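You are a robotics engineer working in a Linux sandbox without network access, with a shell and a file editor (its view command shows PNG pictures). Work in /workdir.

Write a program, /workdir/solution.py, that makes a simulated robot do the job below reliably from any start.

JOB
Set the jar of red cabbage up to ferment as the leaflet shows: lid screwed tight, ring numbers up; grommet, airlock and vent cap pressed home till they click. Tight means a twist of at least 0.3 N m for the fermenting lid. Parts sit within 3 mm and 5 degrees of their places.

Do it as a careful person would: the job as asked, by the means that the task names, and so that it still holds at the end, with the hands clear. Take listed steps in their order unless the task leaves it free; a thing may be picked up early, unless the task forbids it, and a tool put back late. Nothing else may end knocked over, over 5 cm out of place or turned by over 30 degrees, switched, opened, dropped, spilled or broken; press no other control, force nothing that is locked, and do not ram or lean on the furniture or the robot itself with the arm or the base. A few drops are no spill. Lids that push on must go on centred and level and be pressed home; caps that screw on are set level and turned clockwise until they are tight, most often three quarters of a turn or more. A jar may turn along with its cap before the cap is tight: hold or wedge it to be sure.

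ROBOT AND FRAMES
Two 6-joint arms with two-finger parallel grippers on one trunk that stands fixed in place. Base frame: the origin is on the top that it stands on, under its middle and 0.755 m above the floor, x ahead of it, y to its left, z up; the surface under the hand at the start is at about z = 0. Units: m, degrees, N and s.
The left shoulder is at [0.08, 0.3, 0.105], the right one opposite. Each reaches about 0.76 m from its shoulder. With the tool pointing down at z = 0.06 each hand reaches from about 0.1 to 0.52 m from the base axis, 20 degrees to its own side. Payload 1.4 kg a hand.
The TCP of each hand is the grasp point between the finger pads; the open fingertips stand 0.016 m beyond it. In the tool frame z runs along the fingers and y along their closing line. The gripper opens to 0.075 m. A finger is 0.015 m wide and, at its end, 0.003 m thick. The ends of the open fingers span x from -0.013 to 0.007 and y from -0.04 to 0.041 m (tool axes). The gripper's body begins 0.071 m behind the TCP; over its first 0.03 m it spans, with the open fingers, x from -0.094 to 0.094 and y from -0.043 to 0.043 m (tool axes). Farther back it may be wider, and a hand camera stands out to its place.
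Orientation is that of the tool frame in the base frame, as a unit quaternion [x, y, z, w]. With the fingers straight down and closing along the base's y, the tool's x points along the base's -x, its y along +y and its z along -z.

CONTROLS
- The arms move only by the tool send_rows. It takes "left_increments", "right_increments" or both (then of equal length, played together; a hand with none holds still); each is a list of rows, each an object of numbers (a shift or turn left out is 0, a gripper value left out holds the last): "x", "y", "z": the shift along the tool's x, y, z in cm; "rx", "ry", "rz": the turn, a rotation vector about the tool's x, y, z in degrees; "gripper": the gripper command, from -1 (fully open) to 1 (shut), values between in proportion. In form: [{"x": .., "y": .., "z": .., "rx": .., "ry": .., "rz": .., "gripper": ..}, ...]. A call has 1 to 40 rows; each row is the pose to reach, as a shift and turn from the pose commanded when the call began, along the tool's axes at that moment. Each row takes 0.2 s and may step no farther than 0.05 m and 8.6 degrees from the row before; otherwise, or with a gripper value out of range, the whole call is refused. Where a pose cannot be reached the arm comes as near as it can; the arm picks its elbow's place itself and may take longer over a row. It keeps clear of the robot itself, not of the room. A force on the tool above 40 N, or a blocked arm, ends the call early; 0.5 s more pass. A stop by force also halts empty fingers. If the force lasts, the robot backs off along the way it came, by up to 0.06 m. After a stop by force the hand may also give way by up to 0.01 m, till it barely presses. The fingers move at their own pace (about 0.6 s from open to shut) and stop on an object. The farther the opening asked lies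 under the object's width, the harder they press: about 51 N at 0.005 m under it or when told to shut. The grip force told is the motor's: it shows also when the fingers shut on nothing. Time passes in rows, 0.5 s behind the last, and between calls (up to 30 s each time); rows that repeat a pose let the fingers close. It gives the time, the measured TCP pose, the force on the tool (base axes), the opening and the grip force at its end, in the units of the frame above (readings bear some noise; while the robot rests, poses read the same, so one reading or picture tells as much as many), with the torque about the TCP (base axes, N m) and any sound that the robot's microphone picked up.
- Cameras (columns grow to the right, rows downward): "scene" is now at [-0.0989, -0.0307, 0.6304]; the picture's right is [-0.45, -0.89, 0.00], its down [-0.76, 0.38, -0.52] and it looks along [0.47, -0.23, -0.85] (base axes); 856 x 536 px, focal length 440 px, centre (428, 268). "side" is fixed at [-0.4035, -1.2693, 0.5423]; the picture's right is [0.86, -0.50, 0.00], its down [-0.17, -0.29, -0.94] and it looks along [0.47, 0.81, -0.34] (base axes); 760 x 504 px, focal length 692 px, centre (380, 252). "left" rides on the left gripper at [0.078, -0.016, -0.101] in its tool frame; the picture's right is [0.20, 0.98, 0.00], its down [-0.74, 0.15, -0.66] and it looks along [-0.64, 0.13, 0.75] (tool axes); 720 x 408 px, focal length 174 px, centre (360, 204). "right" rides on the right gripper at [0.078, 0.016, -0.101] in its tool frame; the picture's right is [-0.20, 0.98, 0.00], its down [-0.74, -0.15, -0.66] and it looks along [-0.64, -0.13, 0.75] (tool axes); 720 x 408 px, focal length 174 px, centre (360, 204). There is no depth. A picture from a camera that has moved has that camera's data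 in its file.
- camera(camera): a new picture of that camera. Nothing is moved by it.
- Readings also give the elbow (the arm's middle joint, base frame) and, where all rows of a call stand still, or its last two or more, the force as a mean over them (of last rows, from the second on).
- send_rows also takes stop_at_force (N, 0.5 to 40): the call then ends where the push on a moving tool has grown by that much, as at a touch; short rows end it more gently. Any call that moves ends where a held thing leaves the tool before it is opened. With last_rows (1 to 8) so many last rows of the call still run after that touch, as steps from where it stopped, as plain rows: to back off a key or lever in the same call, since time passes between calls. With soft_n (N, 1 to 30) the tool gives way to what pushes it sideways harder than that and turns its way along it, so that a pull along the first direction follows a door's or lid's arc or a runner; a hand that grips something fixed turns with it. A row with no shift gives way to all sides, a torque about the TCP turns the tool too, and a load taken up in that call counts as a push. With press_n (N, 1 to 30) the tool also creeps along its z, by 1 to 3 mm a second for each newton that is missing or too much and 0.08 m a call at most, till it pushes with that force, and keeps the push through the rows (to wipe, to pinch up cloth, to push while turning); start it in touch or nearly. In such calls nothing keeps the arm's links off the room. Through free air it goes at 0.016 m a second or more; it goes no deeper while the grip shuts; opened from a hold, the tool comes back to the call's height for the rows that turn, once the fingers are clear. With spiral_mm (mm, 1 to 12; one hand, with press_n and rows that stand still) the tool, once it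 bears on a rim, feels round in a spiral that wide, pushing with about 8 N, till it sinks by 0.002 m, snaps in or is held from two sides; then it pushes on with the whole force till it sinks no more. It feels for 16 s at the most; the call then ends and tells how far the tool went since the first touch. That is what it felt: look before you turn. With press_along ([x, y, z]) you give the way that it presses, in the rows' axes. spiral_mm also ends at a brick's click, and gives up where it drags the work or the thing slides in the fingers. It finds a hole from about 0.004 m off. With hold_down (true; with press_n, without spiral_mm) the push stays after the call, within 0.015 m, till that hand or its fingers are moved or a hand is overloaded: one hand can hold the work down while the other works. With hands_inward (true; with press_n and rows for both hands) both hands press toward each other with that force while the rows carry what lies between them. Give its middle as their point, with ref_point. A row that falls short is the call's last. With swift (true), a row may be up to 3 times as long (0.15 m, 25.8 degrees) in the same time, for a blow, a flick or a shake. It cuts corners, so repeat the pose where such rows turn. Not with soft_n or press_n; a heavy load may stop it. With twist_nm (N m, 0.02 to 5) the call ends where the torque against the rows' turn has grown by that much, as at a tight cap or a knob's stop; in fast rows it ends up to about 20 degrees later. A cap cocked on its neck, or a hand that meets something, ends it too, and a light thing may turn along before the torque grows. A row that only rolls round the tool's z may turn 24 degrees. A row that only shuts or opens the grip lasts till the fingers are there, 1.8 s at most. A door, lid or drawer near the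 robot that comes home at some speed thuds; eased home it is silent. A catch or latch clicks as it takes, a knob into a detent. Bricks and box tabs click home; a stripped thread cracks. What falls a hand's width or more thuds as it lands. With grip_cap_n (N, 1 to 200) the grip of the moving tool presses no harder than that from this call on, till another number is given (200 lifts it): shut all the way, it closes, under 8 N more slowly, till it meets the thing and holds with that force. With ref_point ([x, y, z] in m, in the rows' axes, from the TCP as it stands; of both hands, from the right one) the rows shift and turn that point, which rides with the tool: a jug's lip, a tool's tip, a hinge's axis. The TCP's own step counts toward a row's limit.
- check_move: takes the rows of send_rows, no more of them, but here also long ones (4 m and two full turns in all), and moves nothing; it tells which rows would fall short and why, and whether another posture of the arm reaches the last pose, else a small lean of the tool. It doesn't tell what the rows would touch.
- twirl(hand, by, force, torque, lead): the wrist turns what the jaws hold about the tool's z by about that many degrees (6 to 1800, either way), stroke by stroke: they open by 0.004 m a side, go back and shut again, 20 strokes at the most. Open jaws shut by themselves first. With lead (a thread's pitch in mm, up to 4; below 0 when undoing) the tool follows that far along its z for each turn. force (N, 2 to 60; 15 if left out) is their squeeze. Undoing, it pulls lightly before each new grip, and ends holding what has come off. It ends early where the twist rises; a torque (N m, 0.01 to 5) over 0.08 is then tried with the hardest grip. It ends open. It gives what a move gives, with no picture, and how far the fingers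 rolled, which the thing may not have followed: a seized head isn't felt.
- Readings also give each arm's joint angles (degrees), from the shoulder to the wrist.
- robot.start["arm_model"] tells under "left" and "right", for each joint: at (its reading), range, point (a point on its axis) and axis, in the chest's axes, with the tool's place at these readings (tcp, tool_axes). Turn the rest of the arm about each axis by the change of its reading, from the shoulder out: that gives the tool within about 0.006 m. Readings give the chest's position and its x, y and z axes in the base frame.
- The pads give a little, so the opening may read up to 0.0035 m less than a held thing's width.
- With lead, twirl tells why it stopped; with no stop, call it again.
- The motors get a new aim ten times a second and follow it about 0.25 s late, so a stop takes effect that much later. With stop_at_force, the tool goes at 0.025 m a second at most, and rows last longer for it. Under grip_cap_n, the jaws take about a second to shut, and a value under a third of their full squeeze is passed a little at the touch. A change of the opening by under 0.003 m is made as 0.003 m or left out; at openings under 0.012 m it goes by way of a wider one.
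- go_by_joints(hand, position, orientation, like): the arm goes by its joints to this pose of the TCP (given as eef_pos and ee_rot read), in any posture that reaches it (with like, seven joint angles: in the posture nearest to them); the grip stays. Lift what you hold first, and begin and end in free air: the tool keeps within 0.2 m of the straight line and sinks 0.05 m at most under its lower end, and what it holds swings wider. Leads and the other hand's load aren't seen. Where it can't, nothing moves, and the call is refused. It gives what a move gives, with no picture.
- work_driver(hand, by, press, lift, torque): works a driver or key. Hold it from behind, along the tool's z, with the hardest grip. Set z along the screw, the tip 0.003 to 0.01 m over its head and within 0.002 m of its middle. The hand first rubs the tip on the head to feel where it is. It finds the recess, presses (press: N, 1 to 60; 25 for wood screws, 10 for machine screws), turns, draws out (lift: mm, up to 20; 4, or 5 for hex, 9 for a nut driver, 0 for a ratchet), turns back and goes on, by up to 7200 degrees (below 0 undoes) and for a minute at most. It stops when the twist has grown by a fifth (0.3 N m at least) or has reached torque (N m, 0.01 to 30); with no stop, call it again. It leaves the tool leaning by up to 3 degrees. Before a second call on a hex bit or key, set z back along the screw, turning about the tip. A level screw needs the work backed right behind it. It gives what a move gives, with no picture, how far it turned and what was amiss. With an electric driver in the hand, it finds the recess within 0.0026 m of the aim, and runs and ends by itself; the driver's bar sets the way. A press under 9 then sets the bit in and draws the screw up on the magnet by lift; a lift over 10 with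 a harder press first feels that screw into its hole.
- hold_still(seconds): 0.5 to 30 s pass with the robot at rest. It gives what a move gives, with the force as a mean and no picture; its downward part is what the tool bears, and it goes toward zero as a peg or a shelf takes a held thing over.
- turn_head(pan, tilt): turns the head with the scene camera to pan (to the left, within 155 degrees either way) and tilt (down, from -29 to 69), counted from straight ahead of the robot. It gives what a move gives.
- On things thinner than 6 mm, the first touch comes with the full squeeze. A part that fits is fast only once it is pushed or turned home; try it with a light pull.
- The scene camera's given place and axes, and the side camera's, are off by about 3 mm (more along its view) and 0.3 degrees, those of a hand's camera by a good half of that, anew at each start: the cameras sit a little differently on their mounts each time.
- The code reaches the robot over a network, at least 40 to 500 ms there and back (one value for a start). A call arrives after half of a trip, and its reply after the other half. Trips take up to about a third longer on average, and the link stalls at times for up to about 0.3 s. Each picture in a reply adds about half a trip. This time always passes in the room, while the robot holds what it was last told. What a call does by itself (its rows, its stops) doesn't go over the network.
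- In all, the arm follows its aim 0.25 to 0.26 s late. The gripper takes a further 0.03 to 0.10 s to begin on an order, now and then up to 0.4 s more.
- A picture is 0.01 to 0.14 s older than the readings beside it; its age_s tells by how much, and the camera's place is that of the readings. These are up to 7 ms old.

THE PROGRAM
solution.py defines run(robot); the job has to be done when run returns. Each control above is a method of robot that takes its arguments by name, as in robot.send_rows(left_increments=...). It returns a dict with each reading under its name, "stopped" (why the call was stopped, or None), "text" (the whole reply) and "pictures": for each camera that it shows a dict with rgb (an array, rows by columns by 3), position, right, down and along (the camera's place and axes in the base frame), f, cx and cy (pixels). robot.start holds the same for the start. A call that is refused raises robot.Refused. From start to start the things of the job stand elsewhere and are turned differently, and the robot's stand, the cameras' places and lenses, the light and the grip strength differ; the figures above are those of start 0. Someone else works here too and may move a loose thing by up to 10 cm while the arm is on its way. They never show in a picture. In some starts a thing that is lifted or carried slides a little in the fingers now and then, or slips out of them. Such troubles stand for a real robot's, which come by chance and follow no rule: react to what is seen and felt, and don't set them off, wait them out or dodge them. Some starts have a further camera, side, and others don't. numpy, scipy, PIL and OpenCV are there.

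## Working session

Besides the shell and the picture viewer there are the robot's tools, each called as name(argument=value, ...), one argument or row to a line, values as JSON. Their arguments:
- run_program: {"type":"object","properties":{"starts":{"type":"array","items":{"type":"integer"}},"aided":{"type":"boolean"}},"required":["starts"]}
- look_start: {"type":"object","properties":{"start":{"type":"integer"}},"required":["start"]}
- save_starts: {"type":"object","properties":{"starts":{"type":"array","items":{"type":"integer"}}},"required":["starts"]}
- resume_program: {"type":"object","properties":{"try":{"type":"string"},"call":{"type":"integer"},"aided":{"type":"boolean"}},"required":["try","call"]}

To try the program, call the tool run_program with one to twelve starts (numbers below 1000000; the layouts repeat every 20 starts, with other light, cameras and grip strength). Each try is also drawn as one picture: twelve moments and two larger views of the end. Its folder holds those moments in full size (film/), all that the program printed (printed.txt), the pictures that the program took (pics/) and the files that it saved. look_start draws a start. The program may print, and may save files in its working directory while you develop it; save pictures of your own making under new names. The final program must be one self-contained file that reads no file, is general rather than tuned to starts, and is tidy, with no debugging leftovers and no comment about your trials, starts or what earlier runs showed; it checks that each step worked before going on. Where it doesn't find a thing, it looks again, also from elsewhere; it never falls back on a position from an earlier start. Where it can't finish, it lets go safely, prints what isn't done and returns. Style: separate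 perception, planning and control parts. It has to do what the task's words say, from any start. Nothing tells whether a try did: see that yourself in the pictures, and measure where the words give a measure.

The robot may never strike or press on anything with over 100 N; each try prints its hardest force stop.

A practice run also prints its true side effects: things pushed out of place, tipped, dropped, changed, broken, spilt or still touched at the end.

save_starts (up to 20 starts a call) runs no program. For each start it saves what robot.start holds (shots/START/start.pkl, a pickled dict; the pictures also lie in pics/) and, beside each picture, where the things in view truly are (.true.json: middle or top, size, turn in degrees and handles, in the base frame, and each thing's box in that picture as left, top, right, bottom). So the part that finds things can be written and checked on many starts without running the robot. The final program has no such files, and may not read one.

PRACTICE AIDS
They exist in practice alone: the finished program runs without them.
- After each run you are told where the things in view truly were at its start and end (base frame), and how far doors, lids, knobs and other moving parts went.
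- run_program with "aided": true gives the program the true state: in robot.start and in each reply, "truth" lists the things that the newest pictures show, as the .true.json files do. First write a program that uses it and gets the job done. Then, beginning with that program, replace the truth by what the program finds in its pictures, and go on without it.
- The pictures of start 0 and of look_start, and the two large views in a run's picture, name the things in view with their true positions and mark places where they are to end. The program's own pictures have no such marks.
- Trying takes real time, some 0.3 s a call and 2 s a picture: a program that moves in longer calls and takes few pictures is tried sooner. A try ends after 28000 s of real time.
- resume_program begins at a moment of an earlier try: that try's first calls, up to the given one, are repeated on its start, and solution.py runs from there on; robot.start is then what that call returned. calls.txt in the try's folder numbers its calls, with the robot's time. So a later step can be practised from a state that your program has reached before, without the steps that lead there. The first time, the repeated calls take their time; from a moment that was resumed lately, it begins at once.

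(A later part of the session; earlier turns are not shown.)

```bash
cd /workdir && sed -n 36,56p src/p1_z_parts.py && cat src/p3*.py
```

```text
                              (15.8, 37.7), (15.8, 49), (7.2, 49)],
           Colour((0.04, -0.12, 0.05), (0.027, 0.032, 0.33), (-0.06, 0.11)), 0.35)
RING = Part("day counter ring", [(16.55, 0), (25.9, 0), (25.9, 10), (16.55, 10)],
            Colour((-0.39, 0.35, -0.6), (0.13, 0.11, 0.55), (0.21, -0.12)))
GROMMET = Part("grommet", [(4.6, 0), (6.2, 0), (6.2, 9.5), (11.6, 9.5), (11.6, 17), (4.6, 17)],
               Colour((0.05, -0.085, -1.6), (0.05, 0.055, 0.38), (-0.04, 0.04)))
AIRLOCK = Part("airlock", [(0, 0), (2.3, 0), (3.9, 2.7), (3.9, 14.8), (8.2, 14.8), (8.2, 19.4), (15, 26.2), (15, 77),
                           (14, 77), (14, 30), (0, 30)],
               Colour((-0.04, -0.05, 0.3), (0.03, 0.027, 0.24), (-0.03, 0.06)))
FLOAT = Part("airlock float", [(0, 26.5), (8.7, 26.5), (8.7, 0), (9.9, 0), (9.9, 28), (0, 28)],
             Colour((0.245, -1.25, -0.35), (0.055, 0.25, 0.45), (-0.04, 0.16)))
CAP = Part("vent cap", [(0, 8), (16.5, 8), (16.5, 0), (19.1, 0), (19.1, 11), (0, 11)],
           Colour((1.1, -0.22, -0.55), (0.17, 0.06, 0.42), (-0.11, 0.14)))
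PARTS = (PLATE, RING, CAP, FLOAT, WEIGHT, LID, AIRLOCK, GROMMET)
ROLLERS = (GROMMET, AIRLOCK, FLOAT)
JAR = Part("jar", [(38.1, 0), (39.6, 0), (39.6, 2.2), (38.1, 2.2)],
           Colour((0.02, -0.09, 0.15), (0.07, 0.05, 0.3), (0, 0.05)))
JAR_WALL = Solid(Shape([(37.5, 0), (54, 0), (54, 30), (41, 38), (40, 52), (37.5, 52)]), pose((0, 0, 111 * MM)))


class Step:


# ======================================================================================
# Perception: pictures and where they were taken from
# ======================================================================================

class View:
    """A picture, the world pose of its camera, and the bodies that hide things from it."""

    def __init__(self, name, picture):
        self.name = name
        self.image = picture["rgb"].astype(np.float32)
        self.size = np.array(self.image.shape[1::-1])
        self.focal = picture["f"]
        self.centre = np.array([picture["cx"], picture["cy"]]) - 0.5
        axes = np.c_[picture["right"], picture["down"], picture["along"]]
        self.told = pose(picture["position"], Rotation.from_matrix(axes).as_matrix())
        self.T = self.told
        self.blocks = []
        self.maps = {}

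    @property
    def eye(self):
        return self.T[:3, 3]

    def project(self, points, T=None):
        local = apply(inverse(self.T if T is None else T), points)
        return local[..., :2] / np.maximum(local[..., 2:], 1e-3) * self.focal + self.centre

    def depth(self, points):
        return (points - self.eye) @ self.T[:3, 2]

    def frames(self, points, border=4):
        """Which points lie in the picture."""
        at = self.project(points)
        return (self.depth(points) > 0.02) & ((at > border) & (at < self.size - 1 - border)).all(-1)

    def sees(self, points, more=()):
        """Which points lie in the picture with nothing known in front of them."""
        seen = self.frames(points)
        for block in (*self.blocks, *more):
            seen &= ~block.hides(self.eye, points)
        return seen

    @staticmethod
    def sample(image, at):
        flat = at.reshape(-1, at.shape[-2], 2).astype(np.float32)
        values = cv2.remap(image, flat, None, cv2.INTER_LINEAR, borderMode=cv2.BORDER_REPLICATE)
        return values.reshape(at.shape[:-1] + image.shape[2:])

    def greenness(self):
        """Tells board and leaflet from the wooden table, whatever the light."""
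        smooth = cv2.GaussianBlur(self.image, (0, 0), 1.0) + 4
        return np.log(smooth[..., 1] / smooth[..., 0])

    def across(self, points, runs, outs):
        """Where edges appear, and the direction in the picture that leads out across them."""
        at = self.project(points)
        normal = unit(self.project(points + 1e-4 * runs) - at)[:, ::-1] * (1, -1)
        return at, normal * np.sign(dot(self.project(points + 1e-4 * outs) - at, normal))[:, None]

    def profiles(self, image, at, normal, offsets):
        """The image along short lines across edges, each a mean of three side by side."""
        line = at[:, None] + offsets[:, None] * normal[:, None]
        run = (normal[:, ::-1] * (1, -1))[:, None]
        return sum(self.sample(image, line + k * run) for k in (-1, 0, 1)) / 3

    def slope(self, points, normal):
        """Pixels that a point moves along the normal for each metre that it moves in the world."""
        local = apply(inverse(self.T), points)
        rate = np.c_[normal, -dot(normal, local[:, :2]) / local[:, 2]] * (self.focal / local[:, 2:])
        return rate @ self.T[:3, :3].T


def peak(score, offsets, reach):
    """The best offset of each row, between samples, favouring those near zero; and its score."""
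    best = (score * np.exp(-0.5 * (offsets / reach) ** 2))[:, 1:-1].argmax(1) + 1
    before, at, after = (score[np.arange(len(score)), best + k] for k in (-1, 0, 1))
    shift = np.clip((before - after) / np.minimum(before - 2 * at + after, -1e-9) / 2, -1, 1)
    return offsets[best] + shift * (offsets[1] - offsets[0]), np.where(at >= np.maximum(before, after) * 0.9, at, 0)


def spread_along(lines, spacing):
    """Points along lines, with each one's run, outward direction and the number of its line."""
    parts = []
    for number, (a, b, out) in enumerate(lines):
        count = max(2, int(norm(b - a) / spacing))
        parts.append((a + (b - a) * np.linspace(0.04, 0.96, count)[:, None], np.tile(unit(b - a), (count, 1)),
                      np.tile(out, (count, 1)), np.full(count, number)))
    return [np.concatenate(column) for column in zip(*parts)]


def brightness_edges(view, points, runs, outs, reach):
    """Finds where it gets darker across the given edges. Gives which were found, where, and their normals."""
    if "brightness" not in view.maps:
        view.maps["brightness"] = view.image @ np.array([0, 0.6, 0.4], np.float32)
    at, normal = view.across(points, runs, outs)
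    offsets = np.arange(-reach - 1, reach + 1.1, 0.5)
    level = view.profiles(view.maps["brightness"], at, normal, offsets)
    offset, fall = peak(level[:, :-2] - level[:, 2:], offsets[1:-1], reach)
    return fall > np.maximum(3, 0.05 * level.mean(1)), at + offset[:, None] * normal, normal


def colour_edges(view, points, runs, outs, reach):
    """The same for the edges of something dull grey against any other colour."""
    at, normal = view.across(points, runs, outs)
    offsets = np.arange(-reach - 2, reach + 2.1, 0.5)
    rgb = view.profiles(view.image, at, normal, offsets)
    grey = np.exp(-np.square(np.ptp(rgb, axis=-1) / 25) - np.square(rgb.mean(-1) / 110))
    offset, change = peak(norm(rgb[:, 5:-3] - rgb[:, 3:-5]) * grey[:, :-8], offsets[4:-4], reach)
    return change > 2.5, at + offset[:, None] * normal, normal


def find_board(view):
    """The board's rough pose in the base frame, from a picture whose pose is taken as told."""
    cell, count = 5 * MM, 300
    middle = np.array([0.3, 0.0, BOARD_TOP])
    x, y = grid(*[(np.arange(count) - count / 2) * cell] * 2)
    size = np.round(2 * BOARD_HALF[::-1] / cell).astype(int)
    green, best = view.greenness(), (0.0, None)
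    green = np.clip(green - np.percentile(green, 96), -0.5, 0) + 0.25

    def summed(image, grow):
        return cv2.boxFilter(image, -1, tuple(int(s) for s in size + grow), normalize=False,
                             borderType=cv2.BORDER_CONSTANT)

    for yaw in np.arange(-90, 90, 3) * DEG:
        frame = pose(middle) @ turn(Z, yaw)
        points = apply(frame, np.c_[x, y, 0 * x]).reshape(count, count, 3)
        level = view.sample(green, view.project(points)) * view.frames(points)
        score = (summed(level, 0) - 0.8 * (summed(level, 12) - summed(level, 0))) / size.prod()
        index = np.unravel_index(score.argmax(), score.shape)
        if score[index] > best[0]:
            best = score[index], pose(points[index] * (1, 1, 0), frame[:3, :3])
    return best[1] if best[0] > 0.08 else None


def lock_on(view, cov, rng):
    """A pose near the view's own under which the board's outline roughly fits the picture."""
    points, runs, outs, _ = spread_along(board_edges(view.eye), 15 * MM)
    seen = view.sees(points)
    if seen.sum() < 10:
        return view.T
    normal = view.across(points[seen], runs[seen], outs[seen])[1]
    green, mean, spread = view.greenness(), np.zeros(6), cov * 1.5
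    for width in (16, 10, 6, 4, 3):
        steps = rng.multivariate_normal(mean, spread, 400)
        tried = pose(view.eye + steps[:, :3], Rotation.from_rotvec(steps[:, 3:]).as_matrix() @ view.T[:3, :3])
        at = view.project(points[seen], tried)
        framed = ((at > 0) & (at < view.size)).all(-1)
        smooth = cv2.GaussianBlur(green, (0, 0), width / 3)
        step = view.sample(smooth, at - width / 2 * normal) - view.sample(smooth, at + width / 2 * normal)
        score = np.where(framed, np.clip(step, -0.2, 0.5), 0.15).mean(1) - 0.002 * dot(steps, steps @ np.linalg.inv(cov))
        elite = steps[np.argsort(-score)[:30]]
        mean, spread = elite.mean(0), np.cov(elite.T) + 0.1 * spread
    return nudged(view.T, mean)


def fit_lines(view, lines_from, find_edges, spacing, guess, cov, reaches):
    """Moves the view to where known lines fall on edges of its picture. Gives the share of them
    that fit and the normal equations for a further step."""
    prior = np.linalg.inv(cov)
    for reach in reaches:
        edges = spread_along(lines_from(view.eye), spacing)
        seen = view.sees(edges[0])
        if seen.sum() < 15:
            return 0.0, None, None
        points, runs, outs, line = (column[seen] for column in edges)
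        found, target, normal = find_edges(view, points, runs, outs, reach)
        variance = 0.6 ** 2 + 0.25 ** 2 * np.bincount(line)[line]
        for again in (True, True, True, False):
            misses = dot(target - view.project(points), normal)
            slope = view.slope(points, normal)
            rows = -np.c_[slope, np.cross(points - view.eye, slope)]
            weight = found * robust_weight(misses, 0.45 * reach) / variance
            information, pull = rows.T @ (rows * weight[:, None]), rows.T @ (weight * misses)
            if again:
                view.T = nudged(view.T, np.linalg.solve(information + prior, pull + prior @ difference(guess, view.T)))
    return np.mean(found & (np.abs(misses) < 0.7)), information, pull


def localise(view, model, reading, rng):
    """Sets the view's pose from the fixed edges in it and teaches the camera's model what they show."""
    guess, cov = model.predict(reading)
    doubt = np.sqrt(np.diag(cov))
    view.T, cov = guess, cov + spread_of(2 * MM, 0.3 * DEG)
    if (doubt[3:].max() + doubt[:3].max() / 0.3) * view.focal > 4:
        view.T = lock_on(view, cov, rng)
    view.fit, information, pull = fit_lines(view, board_edges, brightness_edges, 8 * MM, guess, cov, (6, 4, 3, 2))
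    if view.fit > 0.5:
        model.learn(lambda state: model.camera(reading, state), view.T, information, pull)
    view.T, view.cov = model.predict(reading)
    view.cov = 2 * view.cov + spread_of(0.4 * MM, 0.08 * DEG)


def check_mount(view, model):
    """Teaches an arm's model how its camera is mounted, from the open fingers in the picture."""
    view, guess = copy.copy(view), model.lens()
    view.T, view.blocks = guess, []
    cov = model.first_cov[model.MOUNT, model.MOUNT] * 1.5
    share, information, pull = fit_lines(view, finger_edges, colour_edges, 1.5 * MM, guess, cov, (10, 7, 5, 3, 2))
    if share > 0.7:
        model.learn(model.mounting, view.T, information / 3, pull / 3)


def board_gain(view):
    """Gains for red, green and blue that give the board its own colour, if enough of it is seen."""
    x, y = grid(np.linspace(-1, 1, 12) * (BOARD_HALF[X] - 0.01), np.linspace(-1, 1, 30) * (BOARD_HALF[Y] - 0.01))
    points = np.c_[x, y, np.full(len(x), BOARD_TOP)]
    points = points[view.sees(points)]
    if len(points) < 30:
        return None
    colours = view.sample(view.image, view.project(points)) + 1
    level = colours.mean(1, keepdims=True)
    colour = np.median(colours / level, 0) * np.percentile(level, 65)
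    return (BOARD_COLOUR / colour).astype(np.float32)


class Sight:
    """Turns pictures into views with known poses and even colours."""

    def __init__(self, arms, start_pictures):
        self.arms = arms
        self.lenses = {side: View(side, start_pictures[side]) for side in SIDES}
        self.base, self.models = None, {}
        self.gains = {name: [] for name in (*SIDES, "scene")}
        self.rng = np.random.default_rng(0)

    def anchor(self, picture):
        """Fixes the world frame to the board in a scene picture. Tells whether that worked."""
        view = View("scene", picture)
        board = find_board(view)
        if board is None:
            return False
        model = HeadModel(inverse(board))
        model.cov *= 9
        view.T, view.blocks = model.predict(view.told)[0], [HOLDER, CABBAGE, GLASS]
        localise(view, model, view.told, self.rng)
        if view.fit < 0.5:
            return False
        board = view.told @ inverse(view.T)
        base = inverse(pose(board[:3, 3] * (1, 1, 0)) @ turn(Z, np.arctan2(board[1, 0], board[0, 0])))
        self.base = base
        self.models = {side: ArmModel(self.arms[side], base, self.lenses[side].told) for side in SIDES}
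        self.models["scene"] = HeadModel(base)
        return True

    def view(self, name, picture, joints, openings, things=()):
        view, model = View(name, picture), self.models[name]
        reading = model.expect(view.told if name == "scene" else joints[name])

        def opaque():
            arms = [self.models[side].blocks(joints[side], openings[side], side != name) for side in SIDES]
            return [HOLDER, CABBAGE, *arms[0], *arms[1]]

        if name != "scene" and openings[name] > FULL_OPENING - 1 * MM:
            check_mount(view, model)
        view.blocks = [*opaque(), GLASS, *things]
        localise(view, model, reading, self.rng)
        gain = board_gain(view) if view.fit > 0.5 else None
        if gain is not None:
            self.gains[name].append(gain)
        if self.gains[name]:
            view.image = view.image * np.median(self.gains[name], 0)
        view.blocks = opaque()
        return view
```

```bash
cd /workdir && cat src/p4*.py
```

```text
# ======================================================================================
# Perception: finding and measuring the parts
# ======================================================================================

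def likeness(part, rgb):
    """How much (0 to 1) colours look like the part rather than like its surroundings."""
    colours = Colour.of(rgb)
    other = np.minimum(np.minimum(*[ground.misfit(colours) for ground in GROUNDS]) + 1, 14)
    return 1 / (1 + np.exp(np.minimum((part.colour.misfit(colours) - other) / 2, 30)))


class Edges:
    """The edges of a part that should show in a view, and where in the picture they are found."""

    def __init__(self, part, T, view, others, reach):
        self.view = view
        edges = part.shape.outline(T, view.eye)
        seen = view.sees(edges[0], others)
        points, runs, outs, self.outer = (column[seen] for column in edges)
        self.shown = seen[edges[3]].mean()
        if not self.shown:
            return
        self.local = apply(inverse(T), points)
        at, self.normal = view.across(points, runs, outs)
        self.pixel = view.depth(T[:3, 3]) / view.focal
        self.reach = max(2.0, reach / self.pixel)
        step = max(0.5, self.reach / 30)
        band = int(np.clip(2 * MM / self.pixel, 2.5, 6) / step + 1.5)
        offsets = np.arange(-np.ceil(self.reach / step) - band - 1, np.ceil(self.reach / step) + band + 1.5) * step
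        rgb = view.profiles(view.image, at, self.normal, offsets)
        like = np.cumsum(likeness(part, rgb), 1)
        inside = (like[:, band - 1:-band - 1] - like[:, :-2 * band]) / (band - 1)
        outside = (like[:, 2 * band:] - like[:, band + 1:1 - band]) / (band - 1)
        change = norm(rgb[:, 2:] - rgb[:, :-2])[:, band - 1:1 - band]
        fitting = np.where(self.outer[:, None], (0.4 + 0.6 * inside) * (1 - 0.4 * outside),
                           0.25 + 0.5 * np.maximum(inside, outside))
        self.offsets = offsets[band:-band]
        self.score = np.sqrt(change / (change + 40)) * fitting
        offset, strength = peak(np.sqrt(change) * fitting, self.offsets, 0.8 * self.reach)
        self.target = at + offset[:, None] * self.normal
        self.trust = np.clip(strength / 1.2 - 0.7, 0, 1)
        self.contrast = (inside - outside)[:, inside.shape[1] // 2]

    def rate(self, T, steps, blur):
        """How well the picture's edges would agree with the part after each of many steps from pose T."""
        shifts = steps @ self.equations(T)[1][:, :6].T
        step = self.offsets[1] - self.offsets[0]
        score = cv2.GaussianBlur(self.score.astype(np.float32), (0, 1), blur / self.pixel / step)
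        index = np.clip((shifts - self.offsets[0]) / step + 0.5, 0, len(self.offsets) - 1).astype(int)
        return score[np.arange(len(score)), index].mean(1) * self.shown

    def equations(self, T):
        """Misses in pixels, and their change with the part's pose and with the camera's."""
        points = apply(T, self.local)
        slope = self.view.slope(points, self.normal)
        rows = np.c_[slope, np.cross(points - T[:3, 3], slope), -slope, np.cross(slope, points - self.view.eye)]
        return dot(self.target - self.view.project(points), self.normal), rows


class Sighting:
    """Where a part is taken to be, and how well pictures bear that out.

    `match` is the share of its outline that has the part's colour on the inside only, `sharp` the
    share that lies on an edge of the picture, and `shown` how many whole outlines were in sight.
    `seen` is its pose with the error of one camera's pose left in, so that it cancels for that hand.
    For a part that is `held`, `cov` is the doubt of how it lies in that hand.
    """

    def __init__(self, part, T, cov, held=False):
        self.part, self.T, self.seen, self.cov, self.held = part, T, T, cov, held
        self.match = self.sharp = self.shown = self.surprise = 0.0
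        self.views = []

    @property
    def place(self):
        return self.T[:3, 3]

    @property
    def axis(self):
        return self.T[:3, 2]

    @property
    def solid(self):
        return Solid(self.part.shape, self.T)

    @property
    def quality(self):
        return (0.4 * self.match + 0.6 * self.sharp) * min(1.0, 0.5 + self.shown / 2)

    def judge(self, found):
        self.edges = found  # DEV
        if found:
            weights = [edges.shown / edges.pixel for edges in found]
            fits = [edges.trust * (np.abs(edges.equations(self.T)[0]) < 0.9) for edges in found]
            self.shown = sum(edges.shown for edges in found)
            self.match = np.average([edges.contrast[edges.outer].mean() for edges in found], weights=weights)
            self.sharp = np.average([fit.mean() for fit in fits], weights=weights)


def roughly(guess, views, others=()):
    """The pose, of those that the guess allows, at which most of the part's edges show in the views."""
    rng = np.random.default_rng(0)
    found = [Edges(guess.part, guess.T, view, others, 14 * MM) for view in views]
    found = [edges for edges in found if edges.shown > 0.08]
    mean, spread, prior = np.zeros(6), guess.cov, np.linalg.inv(guess.cov)
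    for blur in (1.2, 0.8, 0.5) if found else ():
        steps = rng.multivariate_normal(mean, spread, 700)
        score = sum(edges.rate(guess.T, steps, blur * MM) for edges in found) / sum(edges.shown for edges in found)
        elite = steps[np.argsort(0.002 * dot(steps, steps @ prior) - score)[:15]]
        mean, spread = elite[:8].mean(0), np.cov(elite.T) + 0.1 * spread
    return Sighting(guess.part, nudged(guess.T, mean), guess.cov)


def fit_parts(guesses, views, others=(), reaches=(3, 2, 1.2, 1), starts=()):
    """Fits the poses of parts, and of the cameras too, to the parts' edges in the views. It begins at
    the guesses and the views' poses, or at the starts. The first part may ride with the first camera."""
    sightings = [Sighting(guess.part, guess.T, guess.cov) for guess in guesses]
    cameras = [copy.copy(view) for view in views]
    unknowns, firsts = sightings + cameras, list(guesses) + list(views)
    for unknown, T in zip(unknowns, starts):
        unknown.T = T
    prior, links = block_diag(*[np.linalg.inv(first.cov) for first in firsts]), np.eye(6 * len(firsts))
    if guesses[0].held:
        links[:6, 6 * len(guesses):6 * len(guesses) + 6] = -carried(guesses[0].place - views[0].eye)

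    def strays():
        aims = [first.T for first in firsts]
        if guesses[0].held:
            aims[0] = cameras[0].T @ inverse(views[0].T) @ aims[0]
        return np.concatenate([difference(aim, now.T) for aim, now in zip(aims, unknowns)])

    for reach in reaches:
        found = []
        for i, sighting in enumerate(sightings):
            rest = [other.solid for other in sightings if other is not sighting] + list(others)
            for j, camera in enumerate(cameras, len(sightings)):
                edges = Edges(sighting.part, sighting.T, camera, rest, reach * MM)
                if edges.shown > 0.08:
                    found.append((sighting, edges, np.r_[6 * i:6 * i + 6, 6 * j:6 * j + 6]))
        for _ in range(3):
            information, pull = links.T @ prior @ links, links.T @ prior @ strays()
            for sighting, edges, index in found:
                misses, rows = edges.equations(sighting.T)
                weight = edges.trust * robust_weight(misses, 0.6 * edges.reach) / (0.4 * edges.reach) ** 2
                information[np.ix_(index, index)] += rows.T @ (rows * weight[:, None])
                pull[index] += rows.T @ (weight * misses)
            for unknown, step in zip(unknowns, np.linalg.solve(information, pull).reshape(-1, 6)):
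                unknown.T = nudged(unknown.T, step)
    cov = np.linalg.inv(information)
    for i, sighting in enumerate(sightings):
        sighting.judge([edges for owner, edges, _ in found if owner is sighting])
        sighting.cov, sighting.surprise = cov[6 * i:6 * i + 6, 6 * i:6 * i + 6], strays() @ prior @ strays()
        sighting.seen, sighting.views = views[0].T @ inverse(cameras[0].T) @ sighting.T, cameras
    return sightings


def aligned(view, marks, others):
    """The view, shifted across its line of sight to where the most edges of some landmarks show."""
    shifts = np.transpose(grid(*[np.arange(-7, 7.1, 0.5) * MM] * 2))
    steps = np.c_[shifts @ along_axis(view.eye, marks[-1].place - view.eye)[:3, :2].T, np.zeros((len(shifts), 3))]
    score, shown = 0, 1e-9
    for mark in marks:
        edges = Edges(mark.part, mark.T, view, [other.solid for other in marks if other is not mark] + others, 9 * MM)
        if edges.shown > 0.08:
            score, shown = score + edges.rate(mark.T, steps, 0.6 * MM), shown + edges.shown
    view = copy.copy(view)
    view.T = nudged(view.T, -steps[(score / shown - 0.002 * np.square(norm(shifts) / (2 * MM))).argmax()])
    return view


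def gauge(guess, marks, views, others):
    """Fits a part together with landmarks on the jar, which set the frame. The cameras may be off by
    more than they think, and the part by more than its guess allows, so the fit is begun thrice."""
    def merit(sightings):
        weights = [mark.shown + 0.01 for mark in sightings[1:]]
        return (sightings[0].quality + np.average([mark.sharp for mark in sightings[1:]], weights=weights)
                - 0.002 * sightings[0].surprise)

    views = [copy.copy(view) for view in views]
    for view in views:
        view.cov = view.cov + spread_of(1.5 * MM, 0.15 * DEG)
    shifted = [aligned(view, marks, [guess.solid] + others) for view in views]
    start = shifted[0].T @ inverse(views[0].T) @ guess.T if guess.held else guess.T
    wide = Sighting(guess.part, guess.T, 9 * guess.cov, guess.held)
    rough = roughly(Sighting(guess.part, start, wide.cov), shifted, [mark.solid for mark in marks] + others)
    rest = [known.T for known in marks + shifted]
    tries = [fit_parts([first] + marks, views, others, reaches, starts) for first, reaches, starts in (
        (guess, (4, 3, 2, 1.2, 1), ()), (guess, (3, 2, 1.2, 1), [start] + rest), (wide, (3, 2, 1.2, 1), [rough.T] + rest))]
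    say("    merits", np.array([merit(sightings) for sightings in tries]))  # DEV
    return tries[np.argmax([merit(sightings) - handicap for sightings, handicap in zip(tries, (0, 0, 0.06))])]


def sunk_float(views):
    """The pose of the float, if it shows pale yellow through the airlock's wall near its place."""
    T = home(FLOAT)
    steps = np.transpose(grid(*[np.arange(-4, 4.1, 0.4) * MM] * 2, np.arange(-3, 3.1, 0.75) * MM))
    falls = []
    for view in views:
        points, runs, outs, outer = FLOAT.shape.outline(T, view.eye)
        used = outer & view.sees(points) & (points[:, Z] > T[Z, 3] - 6 * MM)
        if used.any():
            smooth = cv2.GaussianBlur(view.image, (0, 0), 0.7) + 6
            yellow = np.log(smooth[..., :2].mean(-1) / smooth[..., 2])
            band = view.across(points[used], runs[used], outs[used])[1] * MM * view.focal / view.depth(T[:3, 3])
            at = view.project(points[used] + steps[:, None])
            falls.append(np.clip(view.sample(yellow, at - band) - view.sample(yellow, at + band), -0.1, 0.15))
    score = np.hstack(falls).mean(1) if falls else np.zeros(len(steps))
    say("    sunk float %.3f" % score.max(), steps[score.argmax()] / MM)  # DEV
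    return pose(steps[score.argmax()]) @ T if score.max() > 0.035 else None


def ways_to_rest(part, spot):
    """Guesses at how a part rests near a spot: on the board, on the table or across the board's edge."""
    beyond = np.abs(spot[:2]) - BOARD_HALF
    outward = np.eye(3)[beyond.argmax()] * np.sign(spot)
    shape, beyond = part.shape, beyond.max()
    headings = np.arange(8) * np.pi / 4
    axes = [] if part is AIRLOCK else [UP]
    if part in ROLLERS:
        axes += list(np.c_[np.cos(headings), np.sin(headings), np.zeros(8)])
    guesses = []
    for axis in axes:
        ways = [(BOARD_TOP, axis, 1)] if beyond < 12 * MM else []
        if beyond > min(shape.radius, shape.height) - 15 * MM:
            ways.append((0, axis, 1))
        if -10 * MM < beyond < shape.radius + 10 * MM and axis is UP:
            ways.append((0, UP + outward * BOARD_TOP / (shape.radius + max(beyond, 0)), 3))
        for level, leaning, doubt in ways:
            T = along_axis(spot * (1, 1, 0), leaning)
            T[2, 3] = level - apply(T, shape.corners)[:, 2].min()
            tilt = 2 * DEG * doubt if axis is UP else np.array([5, 5, 15]) * DEG
            guesses.append(Sighting(part, T, spread_of((6 * MM, 6 * MM, doubt * MM), tilt)))
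    return guesses


def blobs(part, view):
    """Spots on the table where the view shows a patch of about the part's colour and size."""
    mask = (likeness(part, cv2.GaussianBlur(view.image, (0, 0), 0.8)) > 0.5).astype(np.uint8)
    mask = cv2.morphologyEx(cv2.morphologyEx(mask, cv2.MORPH_CLOSE, np.ones((3, 3))), cv2.MORPH_OPEN, np.ones((3, 3)))
    _, _, stats, centres = cv2.connectedComponentsWithStats(mask)
    rays = np.c_[(centres[1:] - view.centre) / view.focal, np.ones(len(centres) - 1)]
    depth = (BOARD_TOP + 6 * MM - view.eye[2]) / np.minimum(rays @ view.T[2, :3], -1e-3)
    spots = view.eye + depth[:, None] * rays @ view.T[:3, :3].T
    area = stats[1:, cv2.CC_STAT_AREA] * (depth / view.focal) ** 2 / norm(rays)
    share = area / (np.pi * part.shape.radius * max(part.shape.radius, part.shape.height / 2))
    fits = (share > 0.2) & (share < 2.5) & (np.abs(spots[:, :2]) < WORK_AREA).all(1) & view.sees(spots)
    return spots[fits], np.exp(-np.log(share[fits]) ** 2)


def sharpest(views, point, count, others=()):
    """The views that show a point best, each from another direction."""
    points = point + np.r_[np.eye(3), -np.eye(3)[:2]] * 12 * MM
    worth = np.array([view.sees(points, others).mean() ** 2 * view.focal / norm(point - view.eye) * (view.fit > 0.5)
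                      for view in views]) * np.linspace(0.8, 1, len(views))
    rays = np.array([view.eye - point for view in views])
    chosen = []
    while len(chosen) < count and worth.any():
        chosen.append(worth.argmax())
        worth *= np.clip(angle_between(rays, rays[chosen[-1]]) / (30 * DEG) - 0.1, 0, 1)
    return [views[i] for i in chosen]


def examine(part, views, spot, others=()):
    """The best fit of a part that rests near a spot, whichever way it lies."""
    def best_first(sightings):
        return sorted(sightings, key=lambda sighting: -sighting.quality)

    guesses = ways_to_rest(part, spot)
    if not views:
        return guesses[0]
    tries = best_first(fit_parts([roughly(guess, views[:3], others)], views[:3], others, (3, 1.5))[0] for guess in guesses)
    tries = [fit_parts([Sighting(part, rough.T, spread_of((6 * MM, 6 * MM, doubt * MM), 2 * doubt * DEG))], views, others)[0]
             for rough in tries[:2] for doubt in (1.5, 6)]
    return best_first(tries)[0]


def search(part, views, others=()):
    """The best sighting of a part that rests anywhere in the views, or None."""
    spots, worth = (np.concatenate(column) for column in zip(*[blobs(part, view) for view in views]))
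    for body in others:
        worth = worth * (body.distance(spots) > 0)
    best = None
    for _ in range(5):
        near = norm(spots[:, None] - spots) < 15 * MM
        if not worth.any() or (best and best.quality > 0.7):
            break
        group = near[(near @ worth * (worth > 0)).argmax()]
        spot = np.average(spots[group], 0, worth[group])
        sighting = examine(part, sharpest(views, spot, 4, others), spot, others)
        worth = worth * ~group
        if sighting.quality > (best.quality if best else 0.3):
            best = sighting
    return best


def rested(sighting):
    """A guess for a closer fit: the part set down on what is under it, and level if it nearly is."""
    level = angle_between(sighting.axis, UP) < 4.5 * DEG
    T = along_axis(sighting.place, UP if level else sighting.axis)
    corners = apply(T, sighting.part.shape.corners)
    lift = (BOARD_TOP * (np.abs(corners[:, :2]) < BOARD_HALF - 2 * MM).all(1) - corners[:, 2]).max()
    if abs(lift) > 5 * MM:
        return Sighting(sighting.part, T, spread_of(4 * MM, 4 * DEG))
    T[2, 3] += lift
    return Sighting(sighting.part, T, spread_of(np.array([4, 4, 0.4 if level else 1.5]) * MM, (0.5 if level else 4) * DEG))


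def look_over(known, view, earlier, others):
    """Fits a resting part anew in a fresh view, helped by earlier ones if it is still there."""
    guess = Sighting(known.part, known.T, spread_of(np.array([5, 5, 2]) * MM, 5 * DEG))
    alone = fit_parts([roughly(guess, [view], others)], [view], others)[0]
    if alone.quality < 0.35 or norm(alone.place - known.place) > 8 * MM:
        return alone
    views = [view] + earlier
    both = fit_parts([Sighting(known.part, alone.T, guess.cov)], views, others)[0]
    return fit_parts([rested(both)], views, others)[0]
```

```bash
cd /workdir && cat src/p5*.py
```

```text
# ======================================================================================
# Planning
# ======================================================================================

TRAVEL_GAP = 22 * MM
SELF_GAP = 7 * MM
ARMS_GAP = 14 * MM
HOVER = 65 * MM
HARDEST_PUSH = 34
PARKED = (-30, 0.22, 0.2, 16)
TURNS = np.arange(72) * 5 * DEG
WIDEST_LEAD = 27 * DEG


def skin(block, spacing):
    """Points on the edges of a block and across its faces."""
    a, b = block.corners[np.array([(t[i - 1], t[i]) for t in ConvexHull(block.corners).simplices for i in range(3)]).T]
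    points = np.concatenate([block.corners] + [np.linspace(p, q, int(norm(q - p) / spacing) + 2) for p, q in zip(a, b)])
    first = np.unique(np.round(points / spacing), axis=0, return_index=True)[1]
    return points[np.union1d(first, np.arange(len(block.corners)))]


class Body:
    """An arm with its hand, and what that holds, as points that must keep clear of things."""

    FINGER = np.concatenate([points[(points[:, 2] > -12 * MM) == tip] for points, tip in
                             ((skin(FINGERS[1], 4 * MM), True), (skin(FINGERS[1], 12 * MM), False))])
    HAND = np.concatenate([skin(block, 24 * MM) for block in HAND_BODY + HAND_CAMERA])
    LINKS = {i: points[points[:, 0] > (0.1 if i == 1 else -1)]
             for i, points in ((i, skin(ARM_LINKS[i], 45 * MM)) for i in (1, 2, 3))}

    def __init__(self, model, opening, held=None):
        self.model = model
        finger = self.FINGER + (0, opening / 2, 0)
        exact = np.concatenate([finger, finger * (1, -1, 1)] + ([held.corners] if held else []))
        self.points = np.concatenate([exact, self.HAND])
        self.pads = np.repeat([0, 6 * MM, 10 * MM], [len(exact), len(self.HAND), sum(map(len, self.LINKS.values()))])

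    def gaps(self, q, obstacles):
        """For each posture, the gap to each obstacle, to the arm itself and to the table, as far as it is small."""
        frames = self.model.chain(np.atleast_2d(q))
        points = np.concatenate([apply(frames[-1], self.points)] + [apply(frames[i], p) for i, p in self.LINKS.items()], 1)
        lows, highs, far = points.min(1), points.max(1), 40 * MM
        gaps = np.full((len(points), len(obstacles) + 2), far - 10 * MM)
        gaps[:, -1] = np.minimum(gaps[:, -1], (points[..., 2] - self.pads).min(1))
        for i in (0, 1):
            own = ARM_LINKS[i].distance(apply(inverse(frames[i]) @ frames[-1], self.HAND)).min(1)
            gaps[:, -2] = np.minimum(gaps[:, -2], own - SELF_GAP)
        for k, obstacle in enumerate(obstacles):
            low, high = obstacle.corners.min(0) - far, obstacle.corners.max(0) + far
            close = np.flatnonzero(((lows < high) & (highs > low)).all(1))
            i, j = np.nonzero(((points[close] > low) & (points[close] < high)).all(-1))
            np.minimum.at(gaps[:, k], close[i], obstacle.distance(points[close[i], j]) - self.pads[j])
        return gaps

    def cost(self, poses, obstacles, least_gap=0.5 * MM, least_margin=2.5 * DEG):
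        """How awkward each series of tool poses is, by nearness to joint limits and obstacles."""
        q = self.model.joints_for(poses)
        margin = self.model.arm.margin(q).min(1)
        cost, able = np.full(len(q), np.inf), margin > least_margin
        if able.any():
            gaps = self.gaps(q[able].reshape(-1, 6), obstacles).reshape(able.sum(), q.shape[1], -1).min(1)
            crowding = np.exp(-np.maximum(gaps, 0) / (5 * MM)).sum(1)
            cost[able] = np.where(gaps.min(1) > least_gap, 2 * crowding + 2 * np.exp(-margin[able] / (8 * DEG)), np.inf)
        return cost + 0.3 * np.square(np.nan_to_num(q[:, 0, 4:])).sum(1)


def between(arm, a, b, spacing):
    """Postures on the straight way from one to another, evenly and closely enough to check."""
    tools = arm.forward(np.linspace(a, b, 8))
    length = max(norm(np.diff(tools[:, :3, 3], axis=0)).sum(), 0.13 * np.abs(b - a).max())
    return np.linspace(a, b, int(length / spacing) + 2)


def waypoints(start, goal, spread, rng):
    """Postures to try on the way between two: near either with the arm raised, and at random between them."""
    ends = np.repeat([start, goal], 40, 0)
    raised = ends - rng.uniform(0, 1, (80, 1)) * (0, 2 * spread, 0, 0, 0, 0) + rng.normal(size=(80, 6)) * spread / 3
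    share = np.clip(rng.uniform(-0.3, 1.3, (240, 1)), 0, 1)
    anywhere = start + share * (goal - start) + rng.normal(size=(240, 6)) * spread * np.array([1, 1, 1, 1, 0.5, 0.5])
    return rng.permutation(np.r_[raised, anywhere])


def route(body, start, goal, obstacles, rng):
    """Postures between which the arm can go straight from start to goal, or None."""
    arm = body.model.arm
    nodes = np.array([start, goal])
    at_ends = body.gaps(nodes, obstacles) - 2 * MM

    def clear(i, j, gap):
        need = np.min([at_ends[k] for k in (i, j) if k < 2] + [np.full(at_ends.shape[1], gap)], 0)
        postures = between(arm, nodes[i], nodes[j], 12 * MM)
        return all((body.gaps(some, obstacles) >= need).all() for some in (postures[1::4], postures))

    if clear(0, 1, TRAVEL_GAP):
        return nodes
    for spread, gap in ((15, 1), (30, 1), (20, 0.8), (45, 0.8), (12, 0.6), (30, 0.6)):
        tried, gap = waypoints(start, goal, spread * DEG, rng), gap * TRAVEL_GAP
        tried = tried[arm.margin(tried) > 4 * DEG]
        nodes = np.concatenate([nodes[:2], tried[body.gaps(tried, obstacles).min(1) > gap + 5 * MM][:70]])
        lengths = norm((nodes[:, None] - nodes) * (1, 1, 1, 0.7, 0.5, 0.3)) + 0.1
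        checked = set()
        for _ in range(250):
            before = dijkstra(lengths, indices=0, return_predecessors=True)[1]
            if before[1] < 0:
                break
            way = [1]
            while way[0]:
                way.insert(0, before[way[0]])
            for i, j in zip(way, way[1:]):
                if (i, j) not in checked and not clear(i, j, gap):
                    lengths[i, j] = lengths[j, i] = np.inf
                    break
                checked.add((i, j))
            else:
                return nodes[way]
    return None


def eased(count):
    """Shares of a way, one a row, that gather and lose speed gently."""
    rows = np.arange(1, count + 1)
    speeds = np.minimum(np.minimum(rows, rows[::-1]), 3)
    return np.cumsum(speeds) / speeds.sum()


def paced(arm, a, b, stride):
    """Postures, one a row, on the straight way from one to another."""
    shares = np.linspace(0, 1, 25)
    tools = arm.forward(a + shares[:, None] * (b - a))
    steps = inverse(tools[:-1]) @ tools[1:]
    gone = np.r_[0, np.cumsum(np.maximum(norm(steps[:, :3, 3]), 0.3 * norm(spin_vector(steps[:, :3, :3]))) + 1e-9)]
    return a + np.interp(eased(int(gone[-1] / stride) + 3) * gone[-1], gone, shares)[:, None] * (b - a)


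def straight(A, B, stride):
    """Poses, one a row, on the straight line from one to another."""
    step = difference(B, A)
    length = max(norm(step[:3]), 0.2 * norm(step[3:]))
    return np.array([nudged(A, share * step) for share in eased(int(length / stride) + 3)])


def standing(model, side, heading, reach, height, lean, roll=0, swing=0):
    """A posture by the tool's heading inward from its shoulder, its reach, height and lean (degrees)."""
    inward = DEG if side == "right" else -DEG
    place = model.arm.foot * (1, 1, 0) + (reach * np.cos(heading * inward), reach * np.sin(heading * inward), height)
    return model.arm.joints_for(pose(place) @ turn(Z, (heading + swing) * inward) @ turn(Y, np.pi - lean * DEG)
                                @ turn(Z, roll * inward))


def clearing(model, q, opening=FULL_OPENING):
    """The room that the other arm has to leave to an arm in a posture."""
    return [block.grown(ARMS_GAP) for block in model.blocks(q, opening)]


def beside(models, side):
    """The room that an arm has to leave to the other one while that is parked."""
    other = SIDES[1 - SIDES.index(side)]
    return clearing(models[other], standing(models[other], other, *PARKED))


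def hold_of(part, lean, tips):
    """A part's pose in the tool frame when the fingers meet its axis at a lean, with their tips at a
    height over its foot."""
    down = np.array([np.sin(lean), 0, np.cos(lean)])
    touch = np.array([2, 0, 10] if abs(lean) < 45 * DEG else [2, 0, 7]) * MM
    height = tips + ((FINGERTIP - touch) @ down).max()
    return pose(touch + down * (height - part.shape.height / 2)) @ turn(Y, np.pi + lean)


def pinched(hold):
    """The nearest hold with the part's axis midway between the pads, where they force it to be."""
    axis = unit(hold[:3, Z] * (1, 0, 1))
    return pose(hold[:3, 3] * (1, 0, 1)) @ turn(Y, np.arctan2(axis[X], axis[Z]))


def working_holds(step):
    """Holds with which a part can be put in its place, each with its width between the fingers and a cost."""
    return [(hold_of(step.part, lean, tips), step.width, 0.15 * i + 0.6 * j)
            for i, lean in enumerate(step.leans) for j, tips in enumerate(step.tips)]


def carrying_holds(step):
    """Holds that may serve to carry a part to a better spot."""
    part, leans = step.part, np.arange(-120, 121, 12) * DEG
    holds = [(hold_of(part, lean, tips), step.width, 0) for lean in leans for tips in step.tips]
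    if part in (GROMMET, FLOAT):
        holds += [(pose((2 * MM, 0, 10 * MM)) @ turn(X, angle), part.shape.height, 0.5) for angle in (-90 * DEG, 90 * DEG)]
    if part is RING:
        inner, outer = part.shape.section[:2, 0]
        holds += [(pose((0, sign * (inner + outer) / 2, 0)) @ hold_of(part, lean, step.tips[0]), outer - inner, 0.5)
                  for lean in leans[8:13] for sign in (-1, 1)]
    return holds


def tool_for(part_pose, hold, like):
    """The tool pose that gives a held part a pose, turned about the part's axis to be most like another."""
    rest = inverse(part_pose) @ like @ hold
    return part_pose @ turn(Z, np.arctan2(rest[1, 0] - rest[0, 1], rest[0, 0] + rest[1, 1])) @ inverse(hold)


def backed(tool, distance):
    """Tool pose(s) lifted as straight up as can be without a shift along the fingers' closing line."""
    closing = tool[..., :3, Y]
    return pose(tool[..., :3, 3] + distance * unit(UP - closing * closing[..., 2:]), tool[..., :3, :3])


def way_out(body, tool, distance, obstacles):
    """The tool pose, upward or straight back, to which a hand best draws away from what is near, or None."""
    up = backed(tool, 1.0)[:3, 3] - tool[:3, 3]
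    share, tilt = grid(np.linspace(0, 1, 5), np.array([0, 7, -7, 14, -14, 21]) * DEG)
    ways, gone = unit(up + share[:, None] * (-tool[:3, Z] - up)), np.linspace(0.25, 1, 4)
    tools = pose(tool[:3, 3] + ways[:, None] * gone[:, None] * distance, tool[:3, :3]) @ turn(Y, np.outer(tilt, gone))
    cost = body.cost(tools, obstacles, -8 * MM, 0.6 * DEG) + 3 * np.abs(tilt)
    return tools[cost.argmin(), -1] if np.isfinite(cost.min()) else None


class Grasp:
    """Fingers round a resting part: of which hand, how the part lies between them, how wide it is
    there, the tool's pose and the opening."""

    def __init__(self, side, hold, width, tool=None, opening=None, cost=np.inf):
        self.side, self.hold, self.width, self.tool, self.opening, self.cost = side, hold, width, tool, opening, cost

    def resembles(self, other):
        return (self.side == other.side and norm(difference(self.hold, other.hold) / np.repeat([4 * MM, 15 * DEG], 3)) < 1
                and angle_between(self.tool[:3, Y], other.tool[:3, Y]) < 30 * DEG)


def cheapest(grasps):
    return sorted((grasp for grasp in grasps if np.isfinite(grasp.cost)), key=lambda grasp: grasp.cost)


def best_grasp(side, model, hold, width, solid, obstacles):
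    """The least awkward turn about a resting part's axis from which to take it with a given hold."""
    tools = solid.T @ turn(Z, TURNS) @ inverse(hold)
    tools = tools[tools[:, Z, Z] < -0.6]
    options = [Grasp(side, hold, width)]
    for spare, surcharge in ((18 * MM, 0), (9 * MM, 0.7)) if len(tools) else ():
        opening = min(FULL_OPENING, width + spare)
        cost = Body(model, opening).cost(np.stack([backed(tools, d) for d in (0, 20 * MM, HOVER)], 1), obstacles + [solid])
        cost = cost + surcharge + 4 * np.square(tools[:, Z, Y])
        options.append(Grasp(side, hold, width, tools[cost.argmin()], opening, cost.min()))
    return min(options, key=lambda grasp: grasp.cost)


def grasps_of(models, holds, solid, obstacles, shunned=()):
    """The ways to take a part with some holds, best first; those like the shunned ones count as worse."""
    grasps = []
    for side in SIDES:
        in_the_way = obstacles + beside(models, side)
        for hold, width, surcharge in holds:
            grasp = best_grasp(side, models[side], hold, width, solid, in_the_way)
            if np.isfinite(grasp.cost):
                grasp.cost += surcharge + 2 * sum(grasp.resembles(other) for other in shunned)
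                grasps.append(grasp)
    return cheapest(grasps)


def deepest(step, hold):
    """How far down the fingers take a part."""
    tips = apply(inverse(hold), FINGERTIP)[:, Z].min() + step.part.shape.height / 2
    return step.entry - (tips - 3 * MM) if step.finish == "drop" else step.seat


def clockwise_runs(able):
    """For each of the turns, how many of the next ones clockwise are possible."""
    runs = np.zeros(len(able))
    for _ in range(len(able)):
        runs = np.where(able, np.roll(runs, 1) + 1, 0)
    return runs


def strength(model, tools, point):
    """How hard a point of the tool can push down from each pose: the joints have to be aimed ahead for that."""
    q = model.joints_for(tools)
    lead = model.torques(q, point, -UP) / STIFFNESS
    spare = np.where(lead > 0, model.arm.high - q, q - model.arm.low) - 2 * DEG
    return np.clip(np.nan_to_num((np.minimum(spare, WIDEST_LEAD) / (np.abs(lead) + 1e-9)).min(-1)), 0, HARDEST_PUSH)


def best_placing(model, step, hold, base_pose, obstacles):
    """The tool pose with which a held part is best brought home, and what that costs."""
    heights = (deepest(step, hold), step.entry + 14 * MM)
    tools = np.stack([step.goal(base_pose, h) @ turn(Z, TURNS) @ inverse(hold) for h in heights], 1)
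    cost = Body(model, step.width + 8 * MM).cost(tools, obstacles, -0.5 * MM)
    if step.finish == "screw":
        runs = np.minimum(clockwise_runs(np.isfinite(cost)) * TURNS[1], 200 * DEG)
        cost = np.where(runs > 60 * DEG, 0.3 * cost + 200 * DEG - runs, np.inf)
    if step.part is AIRLOCK:
        cost += np.maximum(0, 26 - strength(model, tools[:, 0], hold[:3, 3])) / 5
    return tools[cost.argmin(), 0], cost.min()


def slanted(tool, foot, axis, low, angle, shift):
    """A tool pose tilted about a point of the tool frame, so that one side dips along an axis,
    and shifted toward that side."""
    middle = apply(tool, [foot])[0]
    return pose(middle + shift * low, spin(angle * np.cross(axis, low))) @ pose(-middle) @ tool


def plan_pressing(models, step, part_pose, obstacles, shunned=()):
    """How both fingertips of a hand best bear on a part's top, or None."""
    options = []
    for side, lean in itertools.product(SIDES, np.array([10, 18, 26, 34, 42, 50, 58, -15, -30, -45]) * DEG):
        down = np.array([np.sin(lean), 0, np.cos(lean)])
        touch = FINGERTIP[(FINGERTIP @ down).argmax()]
        hold = pose(touch + down * step.part.shape.height / 2) @ turn(Y, np.pi + lean)
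        tools = part_pose @ turn(Z, TURNS) @ inverse(hold)
        cost = Body(models[side], step.crown).cost(np.stack([tools, backed(tools, 20 * MM)], 1), obstacles)
        cost += abs(lean) + (HARDEST_PUSH - strength(models[side], tools, touch)) / 4
        options.append(Grasp(side, hold, step.crown, tools[cost.argmin()], step.crown, cost.min()))
        options[-1].cost += 2 * sum(options[-1].resembles(other) for other in shunned)
    return next(iter(cheapest(options)), None)


def plan_transfer(models, step, part_pose, base_pose, obstacles, shunned=()):
    """The best grasp of a part after which it can be put in its place, or None."""
    grasps = grasps_of(models, working_holds(step), Solid(step.part.shape, part_pose), obstacles, shunned)
    for grasp in grasps:
        grasp.cost += best_placing(models[grasp.side], step, grasp.hold, base_pose, obstacles)[1]
    return next(iter(cheapest(grasps)), None)


def resting_places(part, obstacles):
    """Poses in which a part can rest on the roomiest spots of the board."""
    spots = np.transpose(grid(np.arange(-60, 61, 20), np.arange(-250, 251, 10), [BOARD_TOP / MM])) * MM
    gaps = np.min([obstacle.distance(spots + 10 * MM * UP) for obstacle in obstacles if obstacle is not BOARD], 0)
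    gaps = np.minimum(np.minimum(gaps, 0.6 * (norm(spots[:, :2]) - 50 * MM)), 60 * MM) - 0.05 * norm(spots)
    axes = [] if part is AIRLOCK else [UP]
    if part in ROLLERS:
        axes += list(Shape.revolve((1, 0), TURNS[::6]))
    poses = []
    for _ in range(5):
        spot = spots[gaps.argmax()]
        gaps[norm(spots - spot) < 60 * MM] = -np.inf
        for axis in axes:
            T = along_axis(spot, axis)
            poses.append(pose(UP * (BOARD_TOP - apply(T, part.shape.corners)[:, Z].min())) @ T)
    return poses


def plan_setting_down(models, step, held, base_pose, obstacles):
    """How a held part is best set down, given the grasp that holds it, or None. The cost includes
    that of taking it from there to its place."""
    solids = [Solid(step.part.shape, T) for T in resting_places(step.part, obstacles)]
    solids = [solid for solid in solids
              if min(obstacle.distance(solid.corners).min() for obstacle in obstacles if obstacle is not BOARD) > 12 * MM]
    in_the_way = obstacles + beside(models, held.side)
    ways = cheapest(best_grasp(held.side, models[held.side], held.hold, held.width, solid, in_the_way) for solid in solids)[:8]
    for way in ways:
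        onward = plan_transfer(models, step, way.tool @ way.hold, base_pose, obstacles)
        way.cost += onward.cost if onward else 30
    return next(iter(cheapest(ways)), None)


def plan_shifting(models, step, part_pose, base_pose, obstacles, shunned=()):
    """The best grasp with which a part can be carried to a better spot, or None."""
    grasps = grasps_of(models, carrying_holds(step), Solid(step.part.shape, part_pose), obstacles, shunned)
    for grasp in grasps[:8]:
        way = plan_setting_down(models, step, grasp, base_pose, obstacles)
        if way and way.cost < 30:
            return grasp
    return None


def vantages(model, lens, points, line, elevation, hiding, obstacles, rng):
    """Postures, best first, from which a hand's camera sees some points well: from about an elevation
    and, if a level line is given, along that. The lens is any view of that camera."""
    body, middle = Body(model, FULL_OPENING), points.mean(0)

    def framing(q):
        cameras = model.tool(q) @ model.lens()
        at, ahead = lens.project(points, cameras), apply(inverse(cameras), [middle])[:, 0]
        framed = ((at > 25) & (at < lens.size - 25)).all((1, 2)) & (ahead[:, Z] > 0.05)
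        rays = unit(cameras[:, :3, 3] - middle)
        worth = np.exp(-np.square((np.arcsin(rays[:, Z]) - elevation) / (22 * DEG))) / np.maximum(norm(ahead), 0.12)
        return worth * framed * (model.arm.margin(q) > 6 * DEG) * (1 if line is None else np.square(rays @ line))

    def best_of(q, count):
        q = q[np.isfinite(q).all(1)]
        worth = framing(q)
        tried = np.argsort(-worth * rng.uniform(size=len(q)))[:min(count, np.count_nonzero(worth))]
        free = tried[body.gaps(q[tried], obstacles).min(1) > TRAVEL_GAP] if len(tried) else tried
        free = free[np.argsort(-worth[free])[:40]]
        for i in free:
            eye, blocks = (model.tool(q[i]) @ model.lens())[:3, 3], hiding + model.blocks(q[i], FULL_OPENING, False)
            worth[i] *= np.mean(~np.any([block.hides(eye, points) for block in blocks], 0)) ** 2
        return q[free[np.argsort(-worth[free])]]

    count = 10000
    around, up, distance = (rng.uniform(*span, count) for span in
                            ((-np.pi, np.pi), (elevation - 14 * DEG, elevation + 20 * DEG), (0.11, 0.3)))
    eyes = middle + distance[:, None] * Shape.revolve(np.c_[np.cos(up), np.sin(up)], around)
    q = rng.uniform(-1, 1, (count, 6)) * (0, 0, 0, 45, 60, 100) * DEG + (0, 0, 0, 55 * DEG, 0, 0)
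    q[:, 0] = np.arctan2(*(apply(inverse(model.base), [middle])[0] - model.arm.foot)[1::-1])
    rough = best_of(model.joints_for(pose(eyes, (model.tool(q) @ model.lens())[:, :3, :3]) @ inverse(model.lens())), 700)
    near = np.repeat(rough[:6], 150, 0)
    return np.concatenate([best_of(near + rng.normal(size=near.shape) * 5 * DEG, 400)[:3], rough])
```

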